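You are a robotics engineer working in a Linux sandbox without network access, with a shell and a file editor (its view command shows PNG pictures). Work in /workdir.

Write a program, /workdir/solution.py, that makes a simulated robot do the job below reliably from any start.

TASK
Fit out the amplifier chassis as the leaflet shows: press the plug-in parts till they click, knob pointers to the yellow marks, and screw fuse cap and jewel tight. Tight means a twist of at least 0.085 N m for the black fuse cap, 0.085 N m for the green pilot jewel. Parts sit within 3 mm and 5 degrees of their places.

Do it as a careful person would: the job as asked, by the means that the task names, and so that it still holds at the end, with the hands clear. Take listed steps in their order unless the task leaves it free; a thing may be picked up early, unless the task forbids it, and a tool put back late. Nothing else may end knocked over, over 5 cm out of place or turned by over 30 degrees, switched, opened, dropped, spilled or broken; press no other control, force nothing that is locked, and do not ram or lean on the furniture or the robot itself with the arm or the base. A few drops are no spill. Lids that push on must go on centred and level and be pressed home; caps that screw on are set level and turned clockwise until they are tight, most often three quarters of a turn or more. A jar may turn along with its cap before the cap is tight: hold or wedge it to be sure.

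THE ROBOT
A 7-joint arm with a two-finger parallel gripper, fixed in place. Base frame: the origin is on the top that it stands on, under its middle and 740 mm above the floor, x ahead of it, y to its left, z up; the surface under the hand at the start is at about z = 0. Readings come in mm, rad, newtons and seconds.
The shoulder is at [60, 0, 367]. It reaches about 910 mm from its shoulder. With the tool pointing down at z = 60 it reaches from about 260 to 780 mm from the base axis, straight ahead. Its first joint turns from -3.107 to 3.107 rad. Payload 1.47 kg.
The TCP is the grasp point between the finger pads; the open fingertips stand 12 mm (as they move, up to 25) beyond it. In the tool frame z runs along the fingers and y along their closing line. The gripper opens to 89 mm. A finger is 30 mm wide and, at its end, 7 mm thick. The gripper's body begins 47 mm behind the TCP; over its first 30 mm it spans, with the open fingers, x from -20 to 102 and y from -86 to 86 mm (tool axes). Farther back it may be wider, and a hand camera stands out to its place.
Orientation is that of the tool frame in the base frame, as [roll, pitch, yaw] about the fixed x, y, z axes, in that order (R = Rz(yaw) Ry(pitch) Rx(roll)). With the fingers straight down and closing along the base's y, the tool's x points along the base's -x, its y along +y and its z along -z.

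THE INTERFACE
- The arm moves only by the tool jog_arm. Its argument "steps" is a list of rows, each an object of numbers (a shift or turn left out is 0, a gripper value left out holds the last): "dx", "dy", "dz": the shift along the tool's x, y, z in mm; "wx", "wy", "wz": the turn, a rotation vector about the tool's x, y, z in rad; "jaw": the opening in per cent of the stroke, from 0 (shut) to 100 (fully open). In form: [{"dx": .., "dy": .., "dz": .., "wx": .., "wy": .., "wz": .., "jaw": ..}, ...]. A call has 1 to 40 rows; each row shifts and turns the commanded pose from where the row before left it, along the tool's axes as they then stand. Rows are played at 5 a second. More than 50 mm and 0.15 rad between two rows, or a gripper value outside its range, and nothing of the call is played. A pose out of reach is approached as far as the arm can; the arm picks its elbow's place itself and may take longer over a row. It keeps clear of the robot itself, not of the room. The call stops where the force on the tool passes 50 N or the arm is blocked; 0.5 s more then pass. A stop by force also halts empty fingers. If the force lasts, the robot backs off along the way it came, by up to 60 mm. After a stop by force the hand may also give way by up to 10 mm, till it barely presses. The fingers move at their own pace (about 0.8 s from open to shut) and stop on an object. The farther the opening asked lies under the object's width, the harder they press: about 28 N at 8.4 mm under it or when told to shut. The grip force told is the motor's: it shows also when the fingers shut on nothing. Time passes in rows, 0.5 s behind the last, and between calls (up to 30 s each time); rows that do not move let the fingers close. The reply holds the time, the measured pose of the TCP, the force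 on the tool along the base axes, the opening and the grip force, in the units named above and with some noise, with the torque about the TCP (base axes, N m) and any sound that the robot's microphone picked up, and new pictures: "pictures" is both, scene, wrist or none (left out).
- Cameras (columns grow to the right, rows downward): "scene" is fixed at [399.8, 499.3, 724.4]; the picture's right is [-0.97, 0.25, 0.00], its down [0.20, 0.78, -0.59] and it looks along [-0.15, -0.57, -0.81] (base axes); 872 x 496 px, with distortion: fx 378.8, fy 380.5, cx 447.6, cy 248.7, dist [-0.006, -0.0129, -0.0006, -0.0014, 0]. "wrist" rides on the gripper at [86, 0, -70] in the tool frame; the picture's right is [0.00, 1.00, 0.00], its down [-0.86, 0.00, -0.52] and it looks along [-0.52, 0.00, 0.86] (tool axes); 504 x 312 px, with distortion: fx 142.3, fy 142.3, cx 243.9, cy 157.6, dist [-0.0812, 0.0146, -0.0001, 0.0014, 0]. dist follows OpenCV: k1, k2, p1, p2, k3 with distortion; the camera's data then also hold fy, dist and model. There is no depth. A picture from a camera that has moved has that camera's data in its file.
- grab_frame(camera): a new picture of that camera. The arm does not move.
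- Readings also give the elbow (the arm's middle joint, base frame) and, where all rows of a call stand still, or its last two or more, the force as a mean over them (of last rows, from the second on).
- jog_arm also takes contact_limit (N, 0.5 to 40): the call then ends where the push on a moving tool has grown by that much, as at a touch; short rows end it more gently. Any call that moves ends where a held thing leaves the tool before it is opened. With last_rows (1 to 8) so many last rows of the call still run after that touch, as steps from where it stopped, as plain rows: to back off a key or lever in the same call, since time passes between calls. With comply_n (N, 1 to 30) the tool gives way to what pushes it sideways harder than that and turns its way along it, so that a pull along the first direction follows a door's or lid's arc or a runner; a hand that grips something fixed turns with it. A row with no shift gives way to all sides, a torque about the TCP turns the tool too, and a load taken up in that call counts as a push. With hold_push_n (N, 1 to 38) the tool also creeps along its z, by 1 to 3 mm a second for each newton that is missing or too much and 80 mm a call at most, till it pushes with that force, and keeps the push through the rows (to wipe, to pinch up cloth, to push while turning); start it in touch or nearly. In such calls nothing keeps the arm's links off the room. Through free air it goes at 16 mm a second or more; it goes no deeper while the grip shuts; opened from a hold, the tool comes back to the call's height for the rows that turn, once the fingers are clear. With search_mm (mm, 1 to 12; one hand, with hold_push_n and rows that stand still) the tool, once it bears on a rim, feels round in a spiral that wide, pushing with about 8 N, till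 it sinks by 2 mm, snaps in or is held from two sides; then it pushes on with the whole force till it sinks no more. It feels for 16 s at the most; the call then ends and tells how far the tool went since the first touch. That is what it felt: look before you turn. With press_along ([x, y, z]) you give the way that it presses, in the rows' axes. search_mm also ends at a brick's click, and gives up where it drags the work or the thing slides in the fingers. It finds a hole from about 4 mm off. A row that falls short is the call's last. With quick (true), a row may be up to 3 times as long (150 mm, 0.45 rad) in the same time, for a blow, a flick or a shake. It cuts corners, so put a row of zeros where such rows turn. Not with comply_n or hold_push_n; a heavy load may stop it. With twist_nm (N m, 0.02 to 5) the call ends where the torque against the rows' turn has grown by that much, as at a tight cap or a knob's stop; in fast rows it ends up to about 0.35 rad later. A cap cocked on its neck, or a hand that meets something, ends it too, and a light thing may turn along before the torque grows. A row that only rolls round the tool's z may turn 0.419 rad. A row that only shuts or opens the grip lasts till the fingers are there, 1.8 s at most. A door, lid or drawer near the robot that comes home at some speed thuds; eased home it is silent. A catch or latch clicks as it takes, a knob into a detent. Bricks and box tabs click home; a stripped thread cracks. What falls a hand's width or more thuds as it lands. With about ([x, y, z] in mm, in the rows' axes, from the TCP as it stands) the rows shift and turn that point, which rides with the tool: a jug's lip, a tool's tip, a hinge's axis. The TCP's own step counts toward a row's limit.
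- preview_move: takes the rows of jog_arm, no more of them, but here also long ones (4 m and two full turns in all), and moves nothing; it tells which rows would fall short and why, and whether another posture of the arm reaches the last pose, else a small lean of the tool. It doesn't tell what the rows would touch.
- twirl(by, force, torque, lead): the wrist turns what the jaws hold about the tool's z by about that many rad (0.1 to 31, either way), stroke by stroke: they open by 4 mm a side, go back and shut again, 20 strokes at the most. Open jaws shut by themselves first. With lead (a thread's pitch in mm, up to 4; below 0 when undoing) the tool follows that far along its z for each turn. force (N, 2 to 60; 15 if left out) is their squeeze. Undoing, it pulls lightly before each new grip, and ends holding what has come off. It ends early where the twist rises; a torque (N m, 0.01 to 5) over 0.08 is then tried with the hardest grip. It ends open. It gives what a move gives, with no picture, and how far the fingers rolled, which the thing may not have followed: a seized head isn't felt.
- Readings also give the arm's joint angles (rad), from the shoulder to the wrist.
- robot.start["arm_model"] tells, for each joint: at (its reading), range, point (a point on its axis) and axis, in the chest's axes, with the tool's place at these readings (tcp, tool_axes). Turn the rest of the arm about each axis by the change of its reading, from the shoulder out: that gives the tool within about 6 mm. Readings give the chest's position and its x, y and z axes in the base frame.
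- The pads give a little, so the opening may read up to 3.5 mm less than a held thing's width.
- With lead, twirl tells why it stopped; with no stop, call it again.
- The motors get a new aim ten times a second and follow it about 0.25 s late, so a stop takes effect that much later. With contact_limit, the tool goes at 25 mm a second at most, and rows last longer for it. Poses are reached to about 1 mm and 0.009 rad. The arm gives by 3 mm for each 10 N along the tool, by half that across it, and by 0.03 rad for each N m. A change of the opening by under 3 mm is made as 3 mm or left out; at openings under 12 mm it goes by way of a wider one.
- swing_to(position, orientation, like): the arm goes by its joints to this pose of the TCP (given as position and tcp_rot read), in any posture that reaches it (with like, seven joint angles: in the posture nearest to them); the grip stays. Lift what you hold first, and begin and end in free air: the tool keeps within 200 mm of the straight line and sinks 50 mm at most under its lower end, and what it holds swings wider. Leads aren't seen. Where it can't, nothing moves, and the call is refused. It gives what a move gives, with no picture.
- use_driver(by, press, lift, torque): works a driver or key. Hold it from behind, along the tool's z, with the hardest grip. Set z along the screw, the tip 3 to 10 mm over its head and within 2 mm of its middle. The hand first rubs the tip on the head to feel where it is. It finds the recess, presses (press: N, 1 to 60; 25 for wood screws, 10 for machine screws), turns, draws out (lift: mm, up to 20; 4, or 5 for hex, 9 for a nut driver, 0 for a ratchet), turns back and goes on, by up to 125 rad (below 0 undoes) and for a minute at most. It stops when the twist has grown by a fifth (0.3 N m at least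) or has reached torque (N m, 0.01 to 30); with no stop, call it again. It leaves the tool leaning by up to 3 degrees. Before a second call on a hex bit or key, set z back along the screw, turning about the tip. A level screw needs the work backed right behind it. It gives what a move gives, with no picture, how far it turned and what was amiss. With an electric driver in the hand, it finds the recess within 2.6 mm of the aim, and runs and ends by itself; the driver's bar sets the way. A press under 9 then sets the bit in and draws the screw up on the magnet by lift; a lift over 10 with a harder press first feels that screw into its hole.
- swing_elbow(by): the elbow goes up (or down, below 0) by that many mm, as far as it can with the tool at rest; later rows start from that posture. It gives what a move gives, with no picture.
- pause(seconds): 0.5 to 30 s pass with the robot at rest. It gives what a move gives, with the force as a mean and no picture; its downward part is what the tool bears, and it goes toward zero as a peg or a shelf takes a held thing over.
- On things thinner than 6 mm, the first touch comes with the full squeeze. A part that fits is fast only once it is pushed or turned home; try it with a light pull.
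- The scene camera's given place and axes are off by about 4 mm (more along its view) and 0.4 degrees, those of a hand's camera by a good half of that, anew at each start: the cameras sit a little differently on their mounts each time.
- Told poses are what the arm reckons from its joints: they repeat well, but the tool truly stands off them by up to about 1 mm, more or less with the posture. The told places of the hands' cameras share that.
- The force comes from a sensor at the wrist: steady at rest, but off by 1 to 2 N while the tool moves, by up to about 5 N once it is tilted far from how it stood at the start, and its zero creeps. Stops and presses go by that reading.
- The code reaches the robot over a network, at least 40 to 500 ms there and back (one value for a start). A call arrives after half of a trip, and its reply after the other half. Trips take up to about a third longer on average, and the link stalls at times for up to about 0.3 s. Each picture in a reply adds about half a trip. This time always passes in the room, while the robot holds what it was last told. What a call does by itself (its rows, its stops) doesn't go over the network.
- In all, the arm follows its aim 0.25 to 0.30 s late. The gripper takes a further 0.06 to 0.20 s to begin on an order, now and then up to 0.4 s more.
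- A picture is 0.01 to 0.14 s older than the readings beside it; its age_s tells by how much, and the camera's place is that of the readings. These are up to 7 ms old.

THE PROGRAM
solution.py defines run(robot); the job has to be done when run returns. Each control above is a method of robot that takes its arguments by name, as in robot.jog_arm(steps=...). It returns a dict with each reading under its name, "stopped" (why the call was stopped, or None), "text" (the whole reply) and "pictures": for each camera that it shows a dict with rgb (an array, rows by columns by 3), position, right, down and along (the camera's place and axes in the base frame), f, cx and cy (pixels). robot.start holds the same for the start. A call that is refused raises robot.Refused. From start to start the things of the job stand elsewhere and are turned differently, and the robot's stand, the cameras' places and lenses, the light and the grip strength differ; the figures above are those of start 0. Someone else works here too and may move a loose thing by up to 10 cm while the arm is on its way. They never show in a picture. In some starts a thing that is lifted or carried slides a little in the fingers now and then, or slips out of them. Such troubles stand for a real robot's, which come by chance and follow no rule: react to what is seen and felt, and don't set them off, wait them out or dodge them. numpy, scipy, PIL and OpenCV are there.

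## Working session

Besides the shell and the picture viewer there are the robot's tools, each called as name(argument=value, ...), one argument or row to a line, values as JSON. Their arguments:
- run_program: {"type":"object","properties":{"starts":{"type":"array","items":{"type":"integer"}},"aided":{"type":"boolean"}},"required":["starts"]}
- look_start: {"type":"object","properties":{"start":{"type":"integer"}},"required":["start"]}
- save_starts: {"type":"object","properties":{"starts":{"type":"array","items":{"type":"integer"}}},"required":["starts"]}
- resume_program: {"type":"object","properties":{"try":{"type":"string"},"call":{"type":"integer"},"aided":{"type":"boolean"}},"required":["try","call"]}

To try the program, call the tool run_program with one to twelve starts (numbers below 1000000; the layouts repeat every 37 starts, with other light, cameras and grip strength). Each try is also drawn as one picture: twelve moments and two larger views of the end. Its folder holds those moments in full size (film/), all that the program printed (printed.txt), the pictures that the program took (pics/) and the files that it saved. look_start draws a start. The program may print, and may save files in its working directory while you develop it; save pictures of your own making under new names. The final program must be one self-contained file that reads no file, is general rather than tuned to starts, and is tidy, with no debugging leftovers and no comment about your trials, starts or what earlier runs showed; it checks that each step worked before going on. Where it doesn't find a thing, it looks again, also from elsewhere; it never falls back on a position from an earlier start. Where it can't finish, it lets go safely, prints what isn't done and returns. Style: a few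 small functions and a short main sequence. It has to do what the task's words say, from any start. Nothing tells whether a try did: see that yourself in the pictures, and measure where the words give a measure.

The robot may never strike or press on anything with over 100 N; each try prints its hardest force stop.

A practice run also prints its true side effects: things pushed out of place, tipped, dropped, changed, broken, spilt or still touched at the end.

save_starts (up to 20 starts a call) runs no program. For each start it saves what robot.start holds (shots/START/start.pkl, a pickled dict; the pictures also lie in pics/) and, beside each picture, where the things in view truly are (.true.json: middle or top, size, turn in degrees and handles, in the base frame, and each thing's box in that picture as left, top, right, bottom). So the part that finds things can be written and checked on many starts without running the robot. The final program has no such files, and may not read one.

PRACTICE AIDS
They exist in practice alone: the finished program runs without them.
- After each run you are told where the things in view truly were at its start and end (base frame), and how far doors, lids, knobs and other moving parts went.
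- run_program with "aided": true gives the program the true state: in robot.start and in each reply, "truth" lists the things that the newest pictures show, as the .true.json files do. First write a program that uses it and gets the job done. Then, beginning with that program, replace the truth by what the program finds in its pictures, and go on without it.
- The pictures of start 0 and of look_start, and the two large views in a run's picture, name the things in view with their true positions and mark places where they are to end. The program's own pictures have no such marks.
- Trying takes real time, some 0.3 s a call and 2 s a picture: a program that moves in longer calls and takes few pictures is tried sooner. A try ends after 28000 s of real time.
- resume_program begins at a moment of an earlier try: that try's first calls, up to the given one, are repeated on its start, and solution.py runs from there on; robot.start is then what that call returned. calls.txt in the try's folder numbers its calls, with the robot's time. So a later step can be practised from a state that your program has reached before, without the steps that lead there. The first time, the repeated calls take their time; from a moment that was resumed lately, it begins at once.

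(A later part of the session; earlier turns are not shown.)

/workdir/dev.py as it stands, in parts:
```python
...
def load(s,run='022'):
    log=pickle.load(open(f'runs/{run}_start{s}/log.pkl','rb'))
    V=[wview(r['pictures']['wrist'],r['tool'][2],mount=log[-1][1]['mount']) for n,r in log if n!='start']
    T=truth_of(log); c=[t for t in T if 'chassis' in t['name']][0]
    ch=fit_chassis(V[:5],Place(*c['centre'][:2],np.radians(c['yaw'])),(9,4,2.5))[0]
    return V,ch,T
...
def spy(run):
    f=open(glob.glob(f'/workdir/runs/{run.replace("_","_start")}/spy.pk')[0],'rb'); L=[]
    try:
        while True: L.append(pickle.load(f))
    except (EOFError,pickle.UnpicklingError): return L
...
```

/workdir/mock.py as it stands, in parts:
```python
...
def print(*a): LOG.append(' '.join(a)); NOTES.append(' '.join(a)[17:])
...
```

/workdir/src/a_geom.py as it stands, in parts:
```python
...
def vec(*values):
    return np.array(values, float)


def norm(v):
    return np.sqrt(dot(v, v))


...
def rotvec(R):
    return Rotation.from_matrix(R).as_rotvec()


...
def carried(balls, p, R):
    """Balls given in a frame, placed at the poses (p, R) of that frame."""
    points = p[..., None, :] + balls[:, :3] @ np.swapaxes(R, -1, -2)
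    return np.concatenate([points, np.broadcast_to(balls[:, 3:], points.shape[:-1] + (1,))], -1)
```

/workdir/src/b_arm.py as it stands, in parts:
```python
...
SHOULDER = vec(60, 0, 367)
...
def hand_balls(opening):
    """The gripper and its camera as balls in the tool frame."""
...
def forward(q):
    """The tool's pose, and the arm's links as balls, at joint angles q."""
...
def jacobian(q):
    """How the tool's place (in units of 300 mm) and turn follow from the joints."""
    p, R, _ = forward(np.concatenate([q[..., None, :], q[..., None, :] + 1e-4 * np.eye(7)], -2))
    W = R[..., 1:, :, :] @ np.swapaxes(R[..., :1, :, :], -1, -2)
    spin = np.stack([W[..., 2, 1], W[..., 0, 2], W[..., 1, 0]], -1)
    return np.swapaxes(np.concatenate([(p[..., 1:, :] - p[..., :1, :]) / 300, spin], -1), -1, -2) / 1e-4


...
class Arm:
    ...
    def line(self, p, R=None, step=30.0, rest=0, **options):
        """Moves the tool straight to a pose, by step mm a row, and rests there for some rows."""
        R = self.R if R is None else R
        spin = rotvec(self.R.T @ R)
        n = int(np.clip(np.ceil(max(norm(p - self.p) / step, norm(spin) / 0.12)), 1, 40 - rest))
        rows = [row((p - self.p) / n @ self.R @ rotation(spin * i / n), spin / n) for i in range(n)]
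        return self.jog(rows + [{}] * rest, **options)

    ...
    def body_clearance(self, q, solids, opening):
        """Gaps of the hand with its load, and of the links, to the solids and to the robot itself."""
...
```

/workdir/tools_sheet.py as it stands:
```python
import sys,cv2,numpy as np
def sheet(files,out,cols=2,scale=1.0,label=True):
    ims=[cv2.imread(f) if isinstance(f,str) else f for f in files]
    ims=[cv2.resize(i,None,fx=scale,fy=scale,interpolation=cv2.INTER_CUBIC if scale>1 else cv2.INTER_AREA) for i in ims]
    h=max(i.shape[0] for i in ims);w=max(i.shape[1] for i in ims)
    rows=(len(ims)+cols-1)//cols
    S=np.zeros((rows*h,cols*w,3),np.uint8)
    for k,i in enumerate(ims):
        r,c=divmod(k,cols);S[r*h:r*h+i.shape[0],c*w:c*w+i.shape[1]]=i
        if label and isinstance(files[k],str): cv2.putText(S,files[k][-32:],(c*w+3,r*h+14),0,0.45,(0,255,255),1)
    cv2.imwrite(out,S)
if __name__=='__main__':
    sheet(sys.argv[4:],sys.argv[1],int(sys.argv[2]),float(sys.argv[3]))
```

run_program(
  starts=[225,232],
  aided=true,
)

```text
start 225: the program ran to its end; ended at 1316 s after 663 calls; force stops 1, the hardest at 73 N; side effects: none; picture: runs/044_start225/film.png
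truly, at the start (base frame, mm): amplifier chassis middle [346.0, -110.0, 51.0], turned -133.0 degrees; blue filter capacitor middle [174.0, -263.0, 49.0], turned -97.0 degrees; blue filter capacitor middle [78.0, -451.0, 31.0], turned -57.0 degrees; black-based output valve middle [218.0, -322.0, 53.0], turned -135.0 degrees; black-based output valve middle [178.0, -362.0, 53.0], turned -135.0 degrees; brown-based rectifier valve middle [138.0, -402.0, 56.0], turned -135.0 degrees; preamp valve middle [612.0, 162.0, 41.0], turned -135.0 degrees; screening can middle [675.0, 174.0, 14.0], turned 65.0 degrees; preamp valve middle [571.0, 122.0, 41.0], turned -135.0 degrees; screening can middle [601.0, 88.0, 32.0], turned 6.0 degrees; preamp valve middle [531.0, 81.0, 41.0], turned -135.0 degrees; screening can middle [576.0, 36.0, 50.0], turned -135.0 degrees; cream pointer knob middle [569.0, 205.0, 28.0], turned -100.0 degrees; cream pointer knob middle [488.0, 124.0, 28.0], turned -155.0 degrees; cream pointer knob middle [530.0, 309.0, 10.0], turned 97.0 degrees; cream pointer knob middle [397.0, 240.0, 10.0], turned -10.0 degrees
truly, at the end (base frame, mm): amplifier chassis middle [346.0, -110.0, 51.0], turned -133.0 degrees; blue filter capacitor middle [282.0, -169.0, 83.0], turned -78.0 degrees; blue filter capacitor middle [327.0, -122.0, 83.0], turned 22.0 degrees; white cartridge fuse middle [88.0, -191.0, 21.0], turned -135.0 degrees; black-based output valve middle [330.0, -299.0, 16.0], turned -43.0 degrees; black-based output valve middle [413.0, -240.0, 16.0], turned 135.0 degrees; brown-based rectifier valve middle [336.0, -208.0, 96.0], turned -115.0 degrees; screening can middle [412.0, -35.0, 84.0], turned 160.0 degrees; screening can middle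 [374.0, -75.0, 84.0], turned -143.0 degrees; screening can middle [450.0, 5.0, 84.0], turned -105.0 degrees; cream pointer knob middle [569.0, 205.0, 28.0], turned -100.0 degrees; cream pointer knob middle [488.0, 124.0, 28.0], turned -155.0 degrees; cream pointer knob middle [530.0, 309.0, 10.0], turned 97.0 degrees; cream pointer knob middle [397.0, 240.0, 10.0], turned -10.0 degrees; red link plug middle [233.0, -212.0, 66.0], turned -85.0 degrees; black fuse cap middle [-19.0, -360.0, 11.0], turned -26.0 degrees
Trouble with the link plug: the arm the force on the tool passed its limit at 73 N (the readings are from after the stop); the commanded pose is now the measured one.
Not done: fuse, fuse cap, pilot bulb, jewel, knob, knob, knob, knob

start 232: the program ran to its end; ended at 1580 s after 761 calls; force stops 0; side effects: fuse cap is still touched; picture: runs/044_start232/film.png
truly, at the start (base frame, mm): amplifier chassis middle [245.0, 175.0, 51.0], turned -95.0 degrees; blue filter capacitor middle [307.0, -126.0, 49.0], turned 53.0 degrees; blue filter capacitor middle [409.0, -252.0, 31.0], turned 121.0 degrees; white cartridge fuse middle [197.0, -73.0, 21.0], turned -90.0 degrees; black-based output valve middle [382.0, -73.0, 53.0], turned -90.0 degrees; black-based output valve middle [382.0, -130.0, 53.0], turned -90.0 degrees; brown-based rectifier valve middle [272.0, -298.0, 18.0], turned -19.0 degrees; preamp valve middle [443.0, 605.0, 11.0], turned 31.0 degrees; screening can middle [385.0, 631.0, 14.0], turned 32.0 degrees; preamp valve middle [318.0, 490.0, 41.0], turned -90.0 degrees; screening can middle [382.0, 490.0, 50.0], turned -90.0 degrees; preamp valve middle [318.0, 433.0, 41.0], turned -90.0 degrees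; screening can middle [422.0, 391.0, 14.0], turned -48.0 degrees; cream pointer knob middle [257.0, 547.0, 28.0], turned -55.0 degrees; cream pointer knob middle [177.0, 408.0, 28.0], turned -30.0 degrees; cream pointer knob middle [101.0, 444.0, 10.0], turned -49.0 degrees
truly, at the end (base frame, mm): amplifier chassis middle [245.0, 175.0, 51.0], turned -95.0 degrees; blue filter capacitor middle [238.0, 154.0, 83.0], turned -135.0 degrees; blue filter capacitor middle [232.0, 89.0, 83.0], turned -114.0 degrees; black-based output valve middle [315.0, 238.0, 100.0], turned 4.0 degrees; black-based output valve middle [309.0, 173.0, 100.0], turned -26.0 degrees; brown-based rectifier valve middle [303.0, 106.0, 103.0], turned 84.0 degrees; screening can middle [250.0, 275.0, 84.0], turned -127.0 degrees; screening can middle [255.0, 330.0, 84.0], turned -117.0 degrees; screening can middle [246.0, 220.0, 84.0], turned -59.0 degrees; cream pointer knob middle [257.0, 547.0, 28.0], turned -55.0 degrees; cream pointer knob middle [177.0, 408.0, 28.0], turned -30.0 degrees; cream pointer knob middle [101.0, 444.0, 10.0], turned -49.0 degrees; cream pointer knob middle [215.0, 629.0, 12.0], turned -92.0 degrees; red link plug middle [220.0, 25.0, 66.0], turned -39.0 degrees; black fuse cap middle [164.0, 30.0, 84.0], turned 12.0 degrees; pilot bulb middle [197.0, -129.0, 18.0], turned -90.0 degrees
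LIMIT
```

```bash
cd /workdir; cat tr.sh; ./tr.sh runs/044_start225/trace.txt 260 | tail -32; echo; ./tr.sh runs/044_start232/trace.txt 260 | tail -12; cat calls.py
```

```text
#!/bin/bash
grep -v '^      <' $1 | python3 -c "
import sys,re
out=''
for l in sys.stdin:
    l=re.sub(r'\s+',' ',l.rstrip()); m=re.match(r'\[\d+\] ~ ?(.*)',l.replace('REFUSED swing_to','~R'))
    out+=' '+m[1] if m else '\n'+l[:${2:-200}]
print(out)"
[259] take <preamp valve [612.4 161.3 40.5] up s0.75 v0.0> (lean -0 w21.0 o33 s0.0 h24 r0.7) [612.4 161.3 60. ] tilt0 insert sh1.8 T7.2 0.0/4 0.0/8 0.0/13 0.0/15 search 3 [-0.5 -0.8 -4.4] snap -2.4/11(d1.8) press T0.7 0.5/4
[292] fit [preamp valve (-100, -2)]
[298] examine <preamp valve [532.9 80.2 40.5] up s0.77 v0.0>
[298] take <preamp valve [532.9 80.2 40.5] up s0.77 v0.0> (lean -0 w21.0 o33 s0.0 h24 r0.7) [532.9 80.2 60. ] tilt0 insert R R sh0.0 T6.4 -0.4/4 -0.4/6 -0.5/8 -1.5/11 snap -3.3/10 press T0.6 0.9/3
[333] fit [preamp valve (-45, -2)]
[341] examine <preamp valve [572. 122.6 40.5] up s0.62 v0.0>
[341] take <preamp valve [572. 122.6 40.5] up s0.62 v0.0> (lean -0 w21.0 o33 s7.5 h24 r1.7) [565.8 126.8 60. ] tilt0 retreat insert sh0.0 T7.3 0.1/5 0.0/6 0.0/11 -0.1/16 search 3 [-1.3 -1.5 -3.6] 0.0/10 snap -2.6/7 press T1.0 0.9/2
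[375] fit [screening can (-155, -2)]
[381] examine <screening can [577.1 37.9 50. ] up s0.64 v0.0>
[381] take <screening can [577.1 37.9 50. ] up s0.64 v0.0> (lean -0 w28.8 o41 s0.0 h40 r1.4) [577.1 37.9 82.7] tilt0 insert sh0.0 T8.4 search 3 [-2.4 -0.3 -1. ] press T1.8 1.7/4 1.6/10 1.5/16 1.3/24 snap 0.1/28
[413] fit [screening can (-100, -2)]
[419] examine <screening can [672.1 174.8 14.4] [0.9, -0.44, 0.0] s0.74 v0.0>
[419] take <screening can [672.1 174.8 14.4] [0.9, -0.44, 0.0] s0.74 v0.0> (lean -90 w64.0 o78 send h0 r1.1) [677.1 185.1 33.6] tilt15
[428] put <screening can [ 38.6 -475.6 14.4] [-0.0, -1.0, 0.0] s1.00 v0.0> (lean -90 w64.0 o78 send h0 r1.1) [ 44.6 -475.6 35.9] tilt0 T1.2
[441] examine <screening can [ 40.9 -473.9 14.4] [0.01, -1.0, 0.0] s0.79 v0.0>
[441] take <screening can [ 40.9 -473.9 14.4] [0.01, -1.0, 0.0] s0.79 v0.0> (lean 54 w28.8 o41 s-2.5 h27 r0.6) [ 41. -483.3 31.9] tilt36
[451] put <screening can [ 38.6 -475.6 32. ] up s1.00 v0.0> (lean 54 w28.8 o41 s-2.5 h27 r0.6) [ 53.8 -466.8 41.4] tilt54 T-2.8
[463] examine <screening can [ 38.7 -476. 32. ] up s0.70 v0.0>
[463] take <screening can [ 38.7 -476. 32. ] up s0.70 v0.0> (lean -0 w28.8 o41 s0.0 h40 r1.4) [ 38.7 -476. 64.7] tilt0 insert sh0.0 T7.9 search 3 [-0.9 -0.9 -6.1] -0.2/7 press T2.1 1.7/3 1.5/9 1.3/16 1.3/23 1.2/29 snap 0.1/34
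[496] fit [screening can (-45, -2)]
[502] examine <screening can [606.6 97.8 32.4] [0.85, -0.53, 0.0] s0.68 v0.0>
[502] take <screening can [606.6 97.8 32.4] [0.85, -0.53, 0.0] s0.68 v0.0> (lean -54 w28.8 o41 s2.5 h32 r0.8) [618.9 90. 49.9] tilt36
[511] put <screening can [ 38.6 -475.6 32. ] up s1.00 v0.0> (lean -54 w28.8 o41 s2.5 h32 r0.8) [ 21.7 -475.6 47.9] tilt52 T-0.7
[525] examine <screening can [ 37.3 -475.5 32. ] up s0.75 v0.0>
[525] take <screening can [ 37.3 -475.5 32. ] up s0.75 v0.0> (lean -0 w28.8 o41 s0.0 h40 r1.4) [ 37.3 -475.5 64.7] tilt0 insert sh0.0 T24.9 search 3 [-0.4 -3.4 -6.5] -0.2/7 press T2.3 1.9/4 1.6/10 1.4/16 1.3/22 1.1/27 snap 0.0/32
[560] fit [link plug (152, -10)]
[562] ## pop, pop, pop the force on the tool passed its limit at 73 N (the readings are from after the stop); the [ 359.3 -203.6 145.5]
[562] !! examine the arm the force on the tool passed its limit at 73 N (the readings are from after the stop); the commanded pose is now the measured one retreat
[614] survey [345.347, -105.597, 3.957] [9.0, 291.0, 55.0] 9
[621] examine <link plug [ 131.2 -231. 23.5] up s0.70 v0.0>
[621] take <link plug [ 131.2 -231. 23.5] up s0.70 v0.0> (lean -0 w24.0 o36 s0.0 h13 r1.4) [ 131.2 -231. 48.9] tilt0 insert sh1.7 T10.4 0.0/4 0.0/9 0.0/12 0.0/12 search 3 [-3.6 -2.2 -3.7] SIDE1 -0.1/8 -0.8/15 snap -3.1/13 press T0.9 0.6/3
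[663] end 22 min, cpu 106 s, rss 226 MB

[635] take <link plug [257.9 -73.8 23.5] up s0.77 v0.0> (lean -0 w24.0 o36 s0.0 h13 r1.4) [257.9 -73.8 48.9] tilt0 insert R sh0.0 T9.2 -0.1/4 -0.7/5(d1.5) -1.2/9 -0.8/12 -2.0/13 snap -3.4/14 press T0.3 0.3/4
[671] fit [fuse (152, -70)]
[680] examine <fuse [198.2 -71.7 21. ] up s0.43 v0.0>
[680] take <fuse [198.2 -71.7 21. ] up s0.43 v0.0> (lean -22 w6.4 o18 s0.0 h24 r2.9) [206.9 -74.8 51.4] tilt22 insert sh0.0 T16.8 search 3 [ 0. 1. -0.2] press T-1.1 -1.3/3 -1.8/10 -1.9/14
[709] fit [fuse cap (152, -70)]
[717] examine <fuse cap [ 353.7 -250.2 10.3] [-0.36, -0.93, 0.0] s0.76 v0.0>
[717] take <fuse cap [ 353.7 -250.2 10.3] [-0.36, -0.93, 0.0] s0.76 v0.0> (lean 47 w20.6 o33 s2.5 h14 r1.7) [ 347.6 -266.1 31.1] tilt43
[727] put <fuse cap [ 371.5 -337.3 14. ] up s1.00 v0.0> (lean 47 w20.6 o33 s2.5 h14 r1.7) [ 353.5 -347.7 31. ] tilt47 T-1.0
[740] examine <fuse cap [ 372. -338.2 14. ] up s0.77 v0.0>
[740] take <fuse cap [ 372. -338.2 14. ] up s0.77 v0.0> (lean -22 w20.6 o33 s0.0 h12 r2.0) [ 363.6 -342.3 35.2] tilt22 insert R R R sh0.0 T9.0
[761] !! LIMIT
[761] end 25 min, cpu 111 s, rss 259 MB
from dev import *
L=spy(sys.argv[1]); a,b=int(sys.argv[2]),int(sys.argv[3])
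for i,n,g,r in L:
    if a<=i<=b and n not in('touch','belief'):
        if 'position' not in r: print(i,n,r.get('refused','')[:30],np.round(g.get('position',0)),np.round(g.get('like',0),2)); continue
        p,R=pose(r); print(i,n[:5],len(g.get('steps',[])) or '',*[f'{k[:5]}={v}' for k,v in g.items() if k in('contact_limit','hold_push_n','search_mm','twist_nm')],p,f'tilt{np.degrees(np.arccos(-R[2,2])):.0f} yaw{np.degrees(np.arctan2(R[1,0],R[0,0])):.0f}','F',r['contact_force'],'op',r['opening'],(r.get('stopped') or '')[:60].replace('the force on the tool changed by as much as was asked','touch'),r.get('heard',''),*([np.round(r['joint angles'],2),np.round(g['like'],2) if np.abs(np.array(g['like'])-r['joint angles']).max()>.1 else ''] if n=='swing_to' else []))
```

```bash
cd /workdir; export OMP_NUM_THREADS=1; python3 calls.py 044_225 555 566; cat > t80.py <<'E'
from dev import *
L=[x for x in spy('044_225') if x[1] not in('touch','belief')]
D={x[0]:x for x in L}
for n in (561,562):
    print(D[n][1],D[n][2],{k:v for k,v in D[n][3].items() if k not in('pictures',)})
a=vec(*D[561][3]['joint angles']); b=vec(*D[562][2]['like']); print(a,b)
for t in np.linspace(0,1,13):
    p,R,_=forward(a+t*(b-a)); B=carried(hand_balls(88.9),p,R); print(round(t,2),p,np.degrees(np.arccos(-R[2,2])).round(),(B[:,2]-B[:,3]).min().round())
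c=vec(*D[562][3]['joint angles']); print(c,(c-a)/(b-a))
E
python3 t80.py; uptime; nproc
```

```text
555 jog_a 3 [375.  -71.6 140.5] tilt0 yaw-90 F [0.5, -2.3, 27.6] op 0.0  
556 jog_a 3 [375.1 -72.2 139.4] tilt0 yaw-90 F [1.7, -5.5, 32.3] op 0.0  snap
557 jog_a 3 [375.2 -72.3 139.9] tilt0 yaw-90 F [-1.2, 0.2, 3.4] op 0.0  
558 jog_a 3 [375.  -72.5 140.1] tilt0 yaw-90 F [-0.3, -0.3, 0.6] op 0.0  
559 jog_a 14 [374.3 -72.5 217.1] tilt0 yaw-90 F [-0.1, -0.3, -0.1] op 0.0  
560 jog_a 2 [375.2 -71.3 234.6] tilt0 yaw-90 F [-0.1, -0.3, -0.3] op 0.0  
561 jog_a 1 [375.3 -71.4 234.5] tilt0 yaw-90 F [0.0, -0.1, -0.2] op 88.8  
562 swing  [ 359.3 -203.6  145.5] tilt22 yaw99 F [-0.1, 1.1, 2.3] op 89.1 the force on the tool passed its limit at 73 N (the readings pop, pop, pop [-0.25  0.15  0.02  2.58  1.99 -0.28  2.26] [-0.48  0.22 -0.08  2.48  2.2  -0.47  2.27]
563 jog_a 1 [ 359.4 -203.1  145.3] tilt22 yaw99 F [0.6, 0.5, 1.6] op 89.1  
564 jog_a 4 conta=10 [ 359.6 -203.1  205.1] tilt22 yaw99 F [-0.1, -0.1, -0.2] op 88.8  
565 jog_a 5 [ 359.  -202.9  340.2] tilt22 yaw99 F [0.1, -0.4, -0.4] op 88.8  
566 swing  [ 493.4 -110.3  289.8] tilt36 yaw-103 F [0.0, -0.4, -0.1] op 88.8   [-0.25 -0.28  0.05  2.68  0.84  0.19  0.87] 
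jog_arm {'steps': [{'jaw': 100.0}]} {'stopped': None, 'clock': 1128.4, 'position': [375.3, -71.4, 234.5], 'tcp_rot': [3.138, 0.004, -1.574], 'contact_force': [0.0, -0.1, -0.2], 'mean force': [-0.09, -0.22, -0.18], 'ft_torque': [0.02, -0.02, 0.01], 'opening': 88.8, 'grasp_force': 0.1, 'joint angles': [-0.227, -0.361, 0.003, 2.686, 0.005, 0.82, 1.344], 'elbow': [7.1, 12.0, 660.1], "joints allow a turn about the tool's z of": [2.618, -5.236], 'chest position': [-0.1, 0.2, 367.0], 'chest axes': [[1.0, 0.0, 0.0], [0.0, 1.0, 0.0], [0.0, 0.0, 1.0]], 'truth': [{'name': 'amplifier chassis', 'centre': [346.0, -110.0, 51.0], 'size': [380.0, 200.0, 102.0], 'yaw': -133.0, 'tilt': 0, 'foot_top_z': [0.0, 102.0]}, {'name': 'blue filter capacitor', 'centre': [282.0, -169.0, 83.0], 'size': [30.0, 30.0, 62.0], 'yaw': -78.0, 'tilt': 0, 'foot_top_z': [52.0, 114.0]}, {'name': 'blue filter capacitor', 'centre': [327.0, -122.0, 83.0], 'size': [30.0, 30.0, 62.0], 'yaw': 22.0, 'tilt': 0, 'foot_top_z': [52.0, 114.0]}, {'name': 'white cartridge fuse', 'centre': [88.0, -191.0, 21.0], 'size': [6.0, 6.0, 32.0], 'yaw': -135.0, 'tilt': 0, 'foot_top_z': [5.0, 37.0]}, {'name': 'black-based output valve', 'centre': [395.0, -151.0, 100.0], 'size': [32.0, 32.0, 93.0], 'yaw': -104.0, 'tilt': 1, 'foot_top_z': [53.0, 147.0]}, {'name': 'black-based output valve', 'centre': [439.0, -104.0, 100.0], 'size': [32.0, 32.0, 93.0], 'yaw': -42.0, 'tilt': 1, 'foot_top_z': [53.0, 147.0]}, {'name': 'brown-based rectifier valve', 'centre': [349.0, -200.0, 103.0], 'size': [38.0, 38.0, 99.0], 'yaw': -102.0, 'tilt': 1, 'foot_top_z': [53.0, 153.0]}, {'name': 'preamp valve', 'centre': [450.0, 6.0, 83.0], 'size': [21.0, 21.0, 59.0], 'yaw': 178.0, 'tilt': 1, 'foot_top_z': [53.0, 113.0]}, {'name': 'screening can', 'centre': [412.0,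 -35.0, 84.0], 'size': [29.0, 29.0, 64.0], 'yaw': 160.0, 'tilt': 0, 'foot_top_z': [52.0, 116.0]}, {'name': 'preamp valve', 'centre': [374.0, -73.0, 83.0], 'size': [21.0, 21.0, 59.0], 'yaw': 170.0, 'tilt': 3, 'foot_top_z': [53.0, 113.0]}, {'name': 'screening can', 'centre': [374.0, -75.0, 84.0], 'size': [29.0, 29.0, 64.0], 'yaw': -143.0, 'tilt': 0, 'foot_top_z': [52.0, 116.0]}, {'name': 'preamp valve', 'centre': [412.0, -34.0, 83.0], 'size': [21.0, 21.0, 59.0], 'yaw': 48.0, 'tilt': 1, 'foot_top_z': [53.0, 113.0]}, {'name': 'screening can', 'centre': [450.0, 5.0, 84.0], 'size': [29.0, 29.0, 64.0], 'yaw': -105.0, 'tilt': 0, 'foot_top_z': [52.0, 116.0]}, {'name': 'cream pointer knob', 'centre': [569.0, 205.0, 28.0], 'size': [28.0, 28.0, 19.0], 'yaw': -100.0, 'tilt': 0, 'foot_top_z': [18.0, 37.0]}, {'name': 'cream pointer knob', 'centre': [488.0, 124.0, 28.0], 'size': [28.0, 28.0, 19.0], 'yaw': -155.0, 'tilt': 0, 'foot_top_z': [18.0, 37.0]}, {'name': 'cream pointer knob', 'centre': [530.0, 309.0, 10.0], 'size': [28.0, 28.0, 19.0], 'yaw': 97.0, 'tilt': 0, 'foot_top_z': [0.0, 19.0]}], 'wall': 1135.05615234375}
swing_to {'position': [251.702680754111, -294.60975297538357, 156.47202292362664], 'like': [-0.4837044241489985, 0.21622224796073264, -0.07581607323965778, 2.475091601805229, 2.2016207685972367, -0.4700017339871524, 2.2721796900235427], 'orientation': [3.0455359311581436, 0.41022913244418335, 1.1470324872886593]} {'stopped': 'the force on the tool passed its limit at 73 N (the readings are from after the stop); the commanded pose is now the measured one', 'clock': 1132.0, 'position': [359.3, -203.6, 145.5], 'tcp_rot': [2.974, 0.353, 1.724], 'contact_force': [-0.1, 1.1, 2.3], 'ft_torque': [-0.06, 0.06, -0.03], 'opening': 89.1, 'grasp_force': 0.4, 'joint angles': [-0.251, 0.148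, 0.019, 2.58, 1.986, -0.283, 2.257], 'elbow': [152.9, -23.0, 648.9], 'chest position': [-0.1, 0.2, 367.0], 'chest axes': [[1.0, -0.0001, 0.0], [0.0001, 1.0, 0.0], [0.0, 0.0, 1.0]], 'heard': 'pop, pop, pop', 'stops so far': '1, the hardest at 73 N', 'truth': [{'name': 'amplifier chassis', 'centre': [346.0, -110.0, 51.0], 'size': [380.0, 200.0, 102.0], 'yaw': -133.0, 'tilt': 0, 'foot_top_z': [0.0, 102.0]}, {'name': 'blue filter capacitor', 'centre': [282.0, -169.0, 83.0], 'size': [30.0, 30.0, 62.0], 'yaw': -78.0, 'tilt': 0, 'foot_top_z': [52.0, 114.0]}, {'name': 'blue filter capacitor', 'centre': [327.0, -122.0, 83.0], 'size': [30.0, 30.0, 62.0], 'yaw': 22.0, 'tilt': 0, 'foot_top_z': [52.0, 114.0]}, {'name': 'white cartridge fuse', 'centre': [88.0, -191.0, 21.0], 'size': [6.0, 6.0, 32.0], 'yaw': -135.0, 'tilt': 0, 'foot_top_z': [5.0, 37.0]}, {'name': 'black-based output valve', 'centre': [330.0, -299.0, 16.0], 'size': [32.0, 32.0, 93.0], 'yaw': -43.0, 'tilt': 90, 'foot_top_z': [-7.0, 39.0]}, {'name': 'black-based output valve', 'centre': [416.0, -243.0, 16.0], 'size': [32.0, 32.0, 93.0], 'yaw': 135.0, 'tilt': 90, 'foot_top_z': [-7.0, 38.0]}, {'name': 'brown-based rectifier valve', 'centre': [335.0, -208.0, 97.0], 'size': [38.0, 38.0, 99.0], 'yaw': -115.0, 'tilt': 58, 'foot_top_z': [50.0, 143.0]}, {'name': 'preamp valve', 'centre': [450.0, 6.0, 83.0], 'size': [21.0, 21.0, 59.0], 'yaw': 178.0, 'tilt': 1, 'foot_top_z': [53.0, 113.0]}, {'name': 'screening can', 'centre': [412.0, -35.0, 84.0], 'size': [29.0, 29.0, 64.0], 'yaw': 160.0, 'tilt': 0, 'foot_top_z': [52.0, 116.0]}, {'name': 'preamp valve', 'centre': [374.0, -73.0, 83.0], 'size': [21.0, 21.0, 59.0], 'yaw': 170.0, 'tilt': 3, 'foot_top_z': [53.0, 113.0]}, {'name': 'screening can', 'centre': [374.0, -75.0, 84.0], 'size':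 [29.0, 29.0, 64.0], 'yaw': -143.0, 'tilt': 0, 'foot_top_z': [52.0, 116.0]}, {'name': 'preamp valve', 'centre': [412.0, -34.0, 83.0], 'size': [21.0, 21.0, 59.0], 'yaw': 48.0, 'tilt': 1, 'foot_top_z': [53.0, 113.0]}, {'name': 'screening can', 'centre': [450.0, 5.0, 84.0], 'size': [29.0, 29.0, 64.0], 'yaw': -105.0, 'tilt': 0, 'foot_top_z': [52.0, 116.0]}, {'name': 'cream pointer knob', 'centre': [569.0, 205.0, 28.0], 'size': [28.0, 28.0, 19.0], 'yaw': -100.0, 'tilt': 0, 'foot_top_z': [18.0, 37.0]}, {'name': 'cream pointer knob', 'centre': [488.0, 124.0, 28.0], 'size': [28.0, 28.0, 19.0], 'yaw': -155.0, 'tilt': 0, 'foot_top_z': [18.0, 37.0]}, {'name': 'cream pointer knob', 'centre': [530.0, 309.0, 10.0], 'size': [28.0, 28.0, 19.0], 'yaw': 97.0, 'tilt': 0, 'foot_top_z': [0.0, 19.0]}], 'wall': 1138.4095039367676}
[-0.23 -0.36  0.    2.69  0.01  0.82  1.34] [-0.48  0.22 -0.08  2.48  2.2  -0.47  2.27]
0.0 [375.49 -71.42 234.37] 0.0 222.0
0.08 [405.89 -68.76 235.32] 9.0 218.0
0.17 [434.39 -77.71 238.26] 16.0 218.0
0.25 [457.98 -97.7  241.13] 22.0 219.0
0.33 [ 473.87 -126.99  242.2 ] 27.0 221.0
0.42 [ 479.76 -162.75  240.21] 31.0 221.0
0.5 [ 474.2  -201.44  234.54] 33.0 217.0
0.58 [ 456.75 -239.07  225.16] 34.0 205.0
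0.67 [ 428.13 -271.68  212.64] 33.0 190.0
0.75 [ 390.17 -295.74  198.06] 31.0 174.0
0.83 [ 345.67 -308.48  182.8 ] 29.0 159.0
0.92 [ 298.2  -308.24  168.43] 26.0 146.0
1.0 [ 251.7  -294.61  156.47] 24.0 136.0
[-0.25  0.15  0.02  2.58  1.99 -0.28  2.26] [ 0.09  0.88 -0.2   0.5   0.9   0.86  0.98]
 23:16:56 up 22:06,  0 users,  load average: 0.24, 0.15, 0.10
1
```

```bash
cd /workdir; export OMP_NUM_THREADS=1; ls -d runs/04[0-4]_* runs/03[5-9]_* | wc -l; cat > t81.py <<'E'
from dev import *
out=[]
for d in sorted(glob.glob('runs/03[6-9]_*')+glob.glob('runs/04[0-4]_*')):
    if not os.path.exists(d+'/spy.pk'): continue
    L=[x for x in spy(d[5:].replace('_start','_')) if x[1] not in('touch','belief')]
    last=None; prevname=None
    for n,name,g,r in L:
        if name=='swing_to' and last is not None:
            out.append(dict(run=d[5:],n=n,a=vec(*last['joint angles']),b=vec(*g['like']),c=vec(*r['joint angles']) if 'clock' in r else None,dt=r['clock']-last['clock'] if 'clock' in r else np.nan,prev=prevname,stop=r.get('stopped'),ref=r.get('refused'),op=last['opening'],heard=r.get('heard')))
        if 'clock' in r: last=r; prevname=name
        else: prevname='refused'
pickle.dump(out,open('data/swings.pk','wb')); print(len(out))
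import collections
print(collections.Counter((x['ref'] or '')[:200] for x in out).most_common(6))
for x in out:
    if x['stop'] or x['heard']: print(x['run'],x['n'],x['stop'] and x['stop'][:50],x['heard'],(x['c']-x['a'])/(x['b']-x['a']),(x['b']-x['a']))
E
time python3 t81.py
```

```text
86
17282
[('', 16465), ('it found no way there; nothing moved', 817)]
037_start185 1191 the held thing left the tool; the commanded pose i thud [ 0.12  0.2   0.18  0.24 -0.05  0.33  0.01] [ 0.35 -0.66 -0.09  0.88 -0.52 -0.48  3.09]
044_start225 562 the force on the tool passed its limit at 73 N (th pop, pop, pop [ 0.09  0.88 -0.2   0.5   0.9   0.86  0.98] [-0.26  0.58 -0.08 -0.21  2.2  -1.29  0.93]
real	0m13.868s
user	0m9.046s
sys	0m1.313s
```

```bash
cd /workdir; export OMP_NUM_THREADS=1; cat > t82.py <<'E'
from dev import *
S=[x for x in pickle.load(open('data/swings.pk','rb'))]
for x in S:
    t=np.linspace(0,1,41)[:,None]; q=x['a']+t*(x['b']-x['a']); p,R,_=forward(q)
    x['stray']=norm(p-p[:1]-t*(p[-1:]-p[:1])).max(); d=p[-1]-p[0]; u=np.clip((p-p[0])@d/max(d@d,1e-9),0,1); x['seg']=norm(p-p[0]-u[:,None]*d).max()
    x['sink']=p[[0,-1],2].min()-p[:,2].min(); x['len']=norm(np.diff(p,axis=0)).sum(); x['dq']=np.abs(x['b']-x['a']); x['line']=norm(d)
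    x['rot']=norm(rotvec(R[:-1].transpose(0,2,1)@R[1:])).sum(); x['p0']=p[0]; x['p1']=p[-1]; x['net']=norm(rotvec(R[0].T@R[-1]))
pickle.dump(S,open('data/swings2.pk','wb'))
G=[x for x in S if x['c'] is not None and x['prev']=='swing_to' and not x['stop']]
print(len(G))
import matplotlib; matplotlib.use('Agg'); import matplotlib.pyplot as plt
f,ax=plt.subplots(2,2,figsize=(14,10)); dt=np.array([x['dt'] for x in G])
for a,(n,v) in zip(ax.ravel(),dict(maxdq=[x['dq'].max() for x in G],len=[x['len'] for x in G],rot=[x['rot'] for x in G],stray=[x['stray'] for x in G]).items()): a.plot(v,dt,'.',ms=2); a.set_title(n); a.set_ylim(0,9)
f.savefig('v/a.png',dpi=80)
E
python3 t82.py
```

```text
6901Traceback (most recent call last):
  File "/workdir/t82.py", line 11, in <module>
    import matplotlib; matplotlib.use('Agg'); import matplotlib.pyplot as plt
    ^^^^^^^^^^^^^^^^^
ModuleNotFoundError: No module named 'matplotlib'
```

```bash
cd /workdir; export OMP_NUM_THREADS=1; cat > plot.py <<'E'
import cv2,numpy as np
def scat(x,y,title='',xl=None,yl=None,c=None,W=640,H=420):
    x,y=np.asarray(x,float),np.asarray(y,float); xl=xl or (x.min(),x.max()); yl=yl or (y.min(),y.max()); im=np.full((H,W,3),255,np.uint8)
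    X=lambda v:int(40+(v-xl[0])/(xl[1]-xl[0])*(W-50)); Y=lambda v:int(H-25-(v-yl[0])/(yl[1]-yl[0])*(H-45))
    for v in np.linspace(*xl,6): cv2.line(im,(X(v),20),(X(v),H-25),(220,)*3); cv2.putText(im,f'{v:.3g}',(X(v)-12,H-8),0,.4,(0,0,0))
    for v in np.linspace(*yl,6): cv2.line(im,(40,Y(v)),(W-10,Y(v)),(220,)*3); cv2.putText(im,f'{v:.3g}',(2,Y(v)+4),0,.4,(0,0,0))
    for i,(a,b) in enumerate(zip(x,y)):
        if np.isfinite(a+b): cv2.circle(im,(X(a),Y(b)),1 if c is None or not c[i] else 2,(160,0,0) if c is None or not c[i] else (0,0,255),-1)
    cv2.putText(im,title,(50,14),0,.5,(0,0,0)); return im
def show(ims,n=2):
    ims=ims+[0*ims[0]]*(-len(ims)%n); cv2.imwrite('/workdir/v/a.png',np.vstack([np.hstack(ims[i:i+n]) for i in range(0,len(ims),n)]))
E
cat > t83.py <<'E'
import pickle; from plot import *
S=pickle.load(open('data/swings2.pk','rb'))
G=[x for x in S if x['c'] is not None and x['prev']=='swing_to' and not x['stop']]
dt=[x['dt'] for x in G]
show([scat(v,dt,n,yl=(0,10)) for n,v in dict(maxdq=[x['dq'].max() for x in G],len=[x['len'] for x in G],rot=[x['rot'] for x in G],stray=[x['stray'] for x in G]).items()])
E
python3 t83.py
```

```text
(no output)
```

View /workdir/v/a.png

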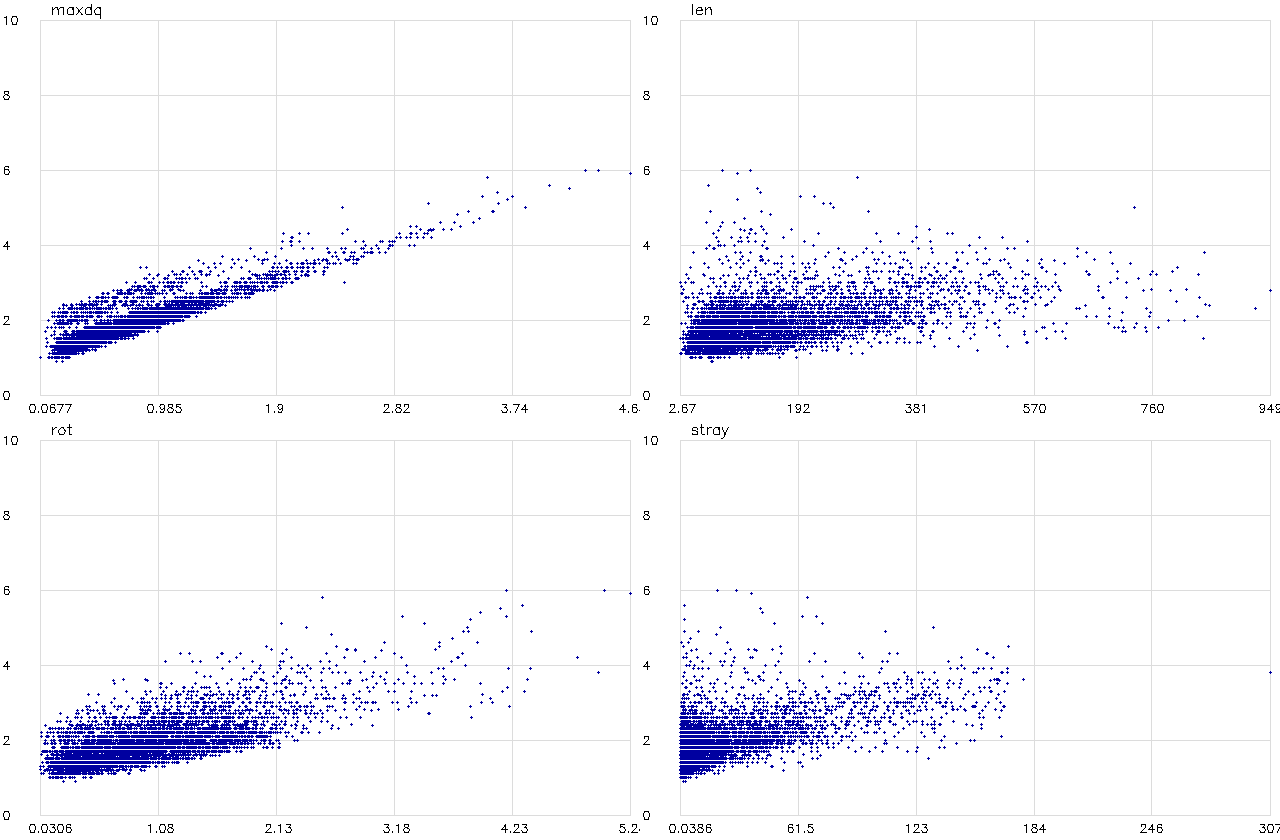

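```bash
cd /workdir; export OMP_NUM_THREADS=1; cat > t84.py <<'E'
import pickle,collections; from plot import *
np.set_printoptions(precision=2,suppress=True,linewidth=170)
S=pickle.load(open('data/swings2.pk','rb'))
G=[x for x in S if x['c'] is not None and x['prev']=='swing_to' and not x['stop']]
off={}
for r in {x['run'] for x in G}:
    v=[x['dt']-1.05*x['dq'].max() for x in G if x['run']==r]; off[r]=np.percentile(v,30)
for x in G: x['res']=x['dt']-1.05*x['dq'].max()-off[x['run']]; x['err']=np.abs(x['c']-x['b']).max()
res=np.array([x['res'] for x in G]); print(np.histogram(res,np.arange(-.6,2.1,.15)))
for x in S: x['off']=off.get(x['run'],np.nan)
pickle.dump(S,open('data/swings3.pk','wb'))
F=dict(maxdq=[x['dq'].max() for x in G],stray=[x['stray'] for x in G],err=[x['err'] for x in G],z0=[x['p0'][2] for x in G],z1=[x['p1'][2] for x in G],sink=[x['sink'] for x in G],r1=[np.hypot(*x['p1'][:2]) for x in G],op=[x['op'] for x in G],rot=[x['rot'] for x in G])
show([scat(v,res,n,yl=(-.5,2),W=480,H=330) for n,v in F.items()],3)
E
python3 t84.py
```

```text
(array([   0,    1,   23, 2064, 3547,  572,   63,   19,  115,  431,   51,    8,    5,    1,    1,    0,    0,    0]), array([-0.6 , -0.45, -0.3 , -0.15,  0.  ,  0.15,  0.3 ,  0.45,  0.6 ,  0.75,  0.9 ,  1.05,  1.2 ,  1.35,  1.5 ,  1.65,  1.8 ,  1.95,  2.1 ]))
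```

View /workdir/v/a.png

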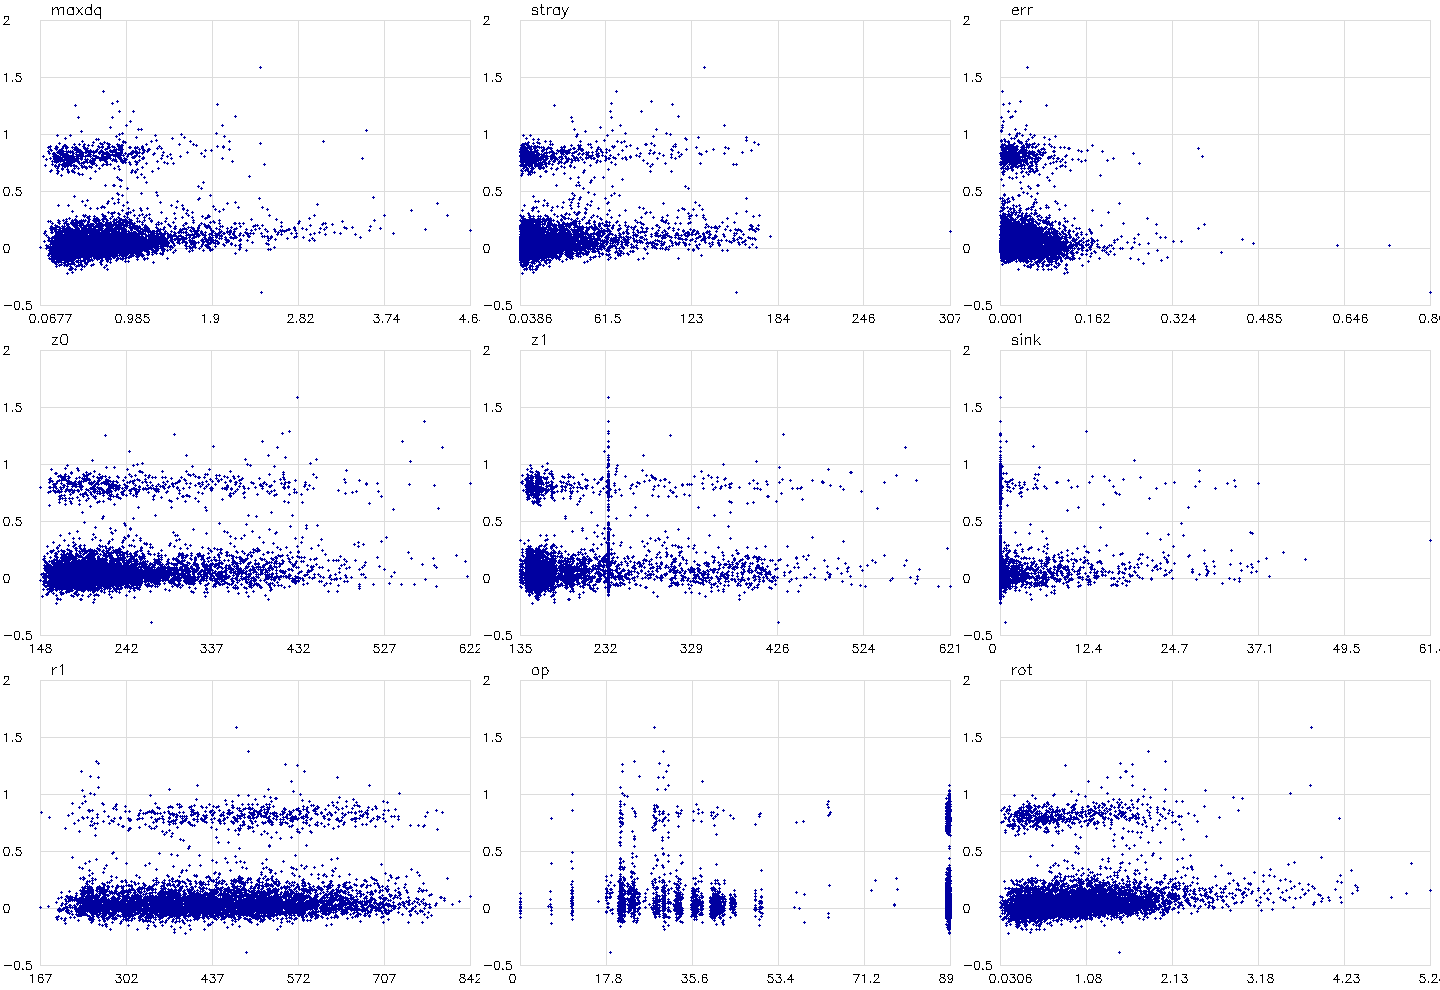

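```bash
cd /workdir; export OMP_NUM_THREADS=1; cat > t85.py <<'E'
from dev import *
S=pickle.load(open('data/swings3.pk','rb'))
START=pickle.load(open(sorted(glob.glob('shots/*/start.pkl'))[0],'rb')); arm=Arm(SimpleNamespace(start=START)); print(arm.limits)
for x in S:
    t=np.linspace(0,1,15)[:,None]; q=x['a']+t*(x['b']-x['a']); p,R,L=forward(q)
    own=arm.body_clearance(q,[],round(x['op']/10)*10 if x['op']<85 else 88.9)[1]; x['own']=own.min(); x['ownend']=own[-1]; x['maxdq']=x['dq'].max()
    x['margin']=np.minimum(x['b']-arm.limits[0],arm.limits[1]-x['b']).min(); x['q4']=max(x['a'][3],x['b'][3]); x['rmin']=norm((p-SHOULDER)[:,:2]).min()
    x['tilt']=np.degrees(np.arccos(-R[:,2,2])).max(); x['weak']=np.linalg.svd(jacobian(x['b']),compute_uv=False)[-1]; x['z1']=p[-1,2]; x['q2']=abs(x['b'][1]); x['q6']=abs(x['b'][5])
pickle.dump(S,open('data/swings4.pk','wb'))
ref=np.array([x['c'] is None for x in S]); first=np.array([x['prev']!='refused' for x in S])
for k in 'seg stray sink maxdq rot line own ownend margin q4 rmin tilt weak z1 q2 q6 op'.split():
    v=np.array([x[k] for x in S])[first]; e=np.unique(np.percentile(v,[0,1,3,10,25,50,75,90,97,99,100])); i=np.clip(np.searchsorted(e,v,'right')-1,0,len(e)-2)
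    print(f'{k:7s}',' '.join(f'{e[j]:.3g}:{100*ref[first][i==j].mean():.0f}%' for j in range(len(e)-1)))
x=[x for x in S if x['run']=='044_start225' and x['n']==562][0]; print({k:v for k,v in x.items() if k not in('stop',)})
x=[x for x in S if x['run']=='037_start185' and x['n']==1191][0]; print({k:v for k,v in x.items() if k not in('stop',)})
E
python3 t85.py
```

```text
[[-3.05 -2.02 -3.05 -0.05 -3.05 -1.66 -3.05]
 [ 3.05  2.06  3.05  3.16  3.05  3.11  3.05]]
seg     6.87e-05:0% 0.00539:0% 0.0329:1% 0.648:1% 2.88:1% 9.75:3% 32:12% 70.4:21% 127:29% 151:32%
stray   0.000119:0% 0.00771:0% 0.0427:0% 0.913:1% 3.81:1% 11.6:3% 37.5:12% 82.9:19% 149:33% 164:37%
sink    0:5% 3.08:10% 14.8:11% 27.3:9%
maxdq   0.00351:0% 0.0248:0% 0.059:1% 0.264:2% 0.444:3% 0.788:6% 1.26:10% 1.98:10% 2.78:11% 3.4:18%
rot     0.000714:0% 0.00394:0% 0.00755:3% 0.24:1% 0.486:4% 0.944:6% 1.56:8% 2.32:12% 3.21:9% 3.89:21%
line    0.0993:0% 0.423:0% 0.711:2% 21.2:2% 63.1:2% 103:5% 201:13% 320:14% 438:7% 561:3%
own     -7.83:0% 21.1:2% 27.3:6% 35.9:5%
ownend  15.1:0% 22.4:4% 30.4:4% 39.5:6%
margin  0.066:23% 0.204:8% 0.318:2% 0.404:2% 0.478:6% 0.639:10% 0.947:3% 1.22:1% 1.39:2% 1.46:4%
q4      0.604:0% 1.28:0% 1.55:3% 1.87:3% 2.16:7% 2.47:8% 2.65:3% 2.74:3% 2.83:7% 2.9:25%
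rmin    120:0% 169:2% 187:2% 201:4% 284:4% 381:8% 471:8% 548:4% 628:4% 680:2%
tilt    
weak    0.000309:26% 0.0417:32% 0.075:26% 0.152:6% 0.234:4% 0.33:2% 0.387:1% 0.425:1% 0.475:0% 0.494:1%
z1      135:0% 143:2% 144:1% 147:1% 158:4% 220:3% 235:5% 296:26% 394:32% 441:24%
q2      3.5e-05:5% 0.0213:4% 0.0455:4% 0.11:2% 0.227:4% 0.398:9% 0.607:8% 0.773:3% 0.983:0% 1.16:9%
q6      0.000219:8% 0.073:12% 0.193:17% 0.416:11% 0.656:3% 0.838:3% 1.04:3% 1.21:3% 1.49:1% 1.77:11%
op      0:9% 20.8:23% 30:4% 88.3:0% 88.8:0% 88.9:0%
{'run': '044_start225', 'n': 562, 'a': array([-0.23, -0.36,  0.  ,  2.69,  0.01,  0.82,  1.34]), 'b': array([-0.48,  0.22, -0.08,  2.48,  2.2 , -0.47,  2.27]), 'c': array([-0.25,  0.15,  0.02,  2.58,  1.99, -0.28,  2.26]), 'dt': 3.599999999999909, 'prev': 'jog_arm', 'ref': None, 'op': 88.8, 'heard': 'pop, pop, pop', 'stray': np.float64(166.32279298735796), 'seg': np.float64(154.23373819144024), 'sink': np.float64(0.0), 'len': np.float64(485.7270538672702), 'dq': array([0.26, 0.58, 0.08, 0.21, 2.2 , 1.29, 0.93]), 'line': np.float64(266.83858293452), 'rot': np.float64(3.6159563196236646), 'p0': array([375.49, -71.42, 234.37]), 'p1': array([ 251.7 , -294.61,  156.47]), 'net': np.float64(2.7470712567540856), 'off': np.float64(0.8801248612640623), 'own': np.float64(40.0), 'ownend': np.float64(40.0), 'maxdq': np.float64(2.1966207685972368), 'margin': np.float64(0.683958398194771), 'q4': np.float64(2.686), 'rmin': np.float64(323.4695306094915), 'tilt': np.float64(33.61922114286929), 'weak': np.float64(0.14142070816136537), 'z1': np.float64(156.47202292362664), 'q2': np.float64(0.21622224796073264), 'q6': np.float64(0.4700017339871524)}
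{'run': '037_start185', 'n': 1191, 'a': array([ 0.42,  0.9 , -0.06,  1.14,  0.85,  1.51, -2.14]), 'b': array([ 0.77,  0.23, -0.15,  2.02,  0.34,  1.03,  0.95]), 'c': array([ 0.46,  0.76, -0.07,  1.35,  0.88,  1.35, -2.12]), 'dt': 1.8999999999996362, 'prev': 'jog_arm', 'ref': None, 'op': 27.6, 'heard': 'thud', 'stray': np.float64(11.728601898231656), 'seg': np.float64(9.119573717485538), 'sink': np.float64(2.2377721787518396), 'len': np.float64(160.81138435774199), 'dq': array([0.35, 0.66, 0.09, 0.88, 0.52, 0.48, 3.09]), 'line': np.float64(159.2429864856501), 'rot': np.float64(2.919570805724315), 'p0': array([560.55, 392.67, 234.68]), 'p1': array([418.03, 321.62, 235.  ]), 'net': np.float64(2.8563946400302433), 'off': np.float64(1.1540388481589625), 'own': np.float64(40.0), 'ownend': np.float64(40.0), 'maxdq': np.float64(3.088), 'margin': np.float64(1.1359356535191378), 'q4': np.float64(2.0231143464808623), 'rmin': np.float64(481.2794100252446), 'tilt': np.float64(49.68588192358374), 'weak': np.float64(0.41199268071151146), 'z1': np.float64(235.0000000000002), 'q2': np.float64(0.23194018789970614), 'q6': np.float64(1.0330271945431377)}/workdir/t85.py:8: RuntimeWarning: invalid value encountered in arccos
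  x['tilt']=np.degrees(np.arccos(-R[:,2,2])).max(); x['weak']=np.linalg.svd(jacobian(x['b']),compute_uv=False)[-1]; x['z1']=p[-1,2]; x['q2']=abs(x['b'][1]); x['q6']=abs(x['b'][5])
```

```bash
cd /workdir; export OMP_NUM_THREADS=1; cat > t86.py <<'E'
import pickle; from plot import *
np.set_printoptions(precision=2,suppress=True,linewidth=170)
S=pickle.load(open('data/swings4.pk','rb'))
G=[x for x in S if x['c'] is not None and not x['stop'] and np.isfinite(x['off'])]
for x in G: x['res']=x['dt']-1.08*x['dq'].max()-x['off']; x['err']=np.abs(x['c']-x['b']).max()
E=[x for x in G if x['prev']=='swing_to' and x['op']>85]; H=[x for x in G if x['prev']=='swing_to' and 19<x['op']<30]
A=[x for x in S if 19<x['op']<30 and x['prev']!='refused']
def tl(x):
    return x['tilt']
ims=[scat([x['seg'] for x in E],[x['res'] for x in E],'empty seg',yl=(-.5,2),xl=(0,175)),scat([x['seg'] for x in H],[x['res'] for x in H],'held seg',yl=(-.5,2),xl=(0,175)),
 scat([x['seg'] for x in A],[x['tilt'] for x in A],'held: seg, max tilt, refused',c=[x['c'] is None for x in A],xl=(0,175),yl=(0,90)),
 scat([x['seg'] for x in G if x['op']>85],[x['err'] for x in G if x['op']>85],'empty seg, err',yl=(0,.6),xl=(0,175))]
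show(ims)
E
python3 t86.py
```

```text
(no output)
```

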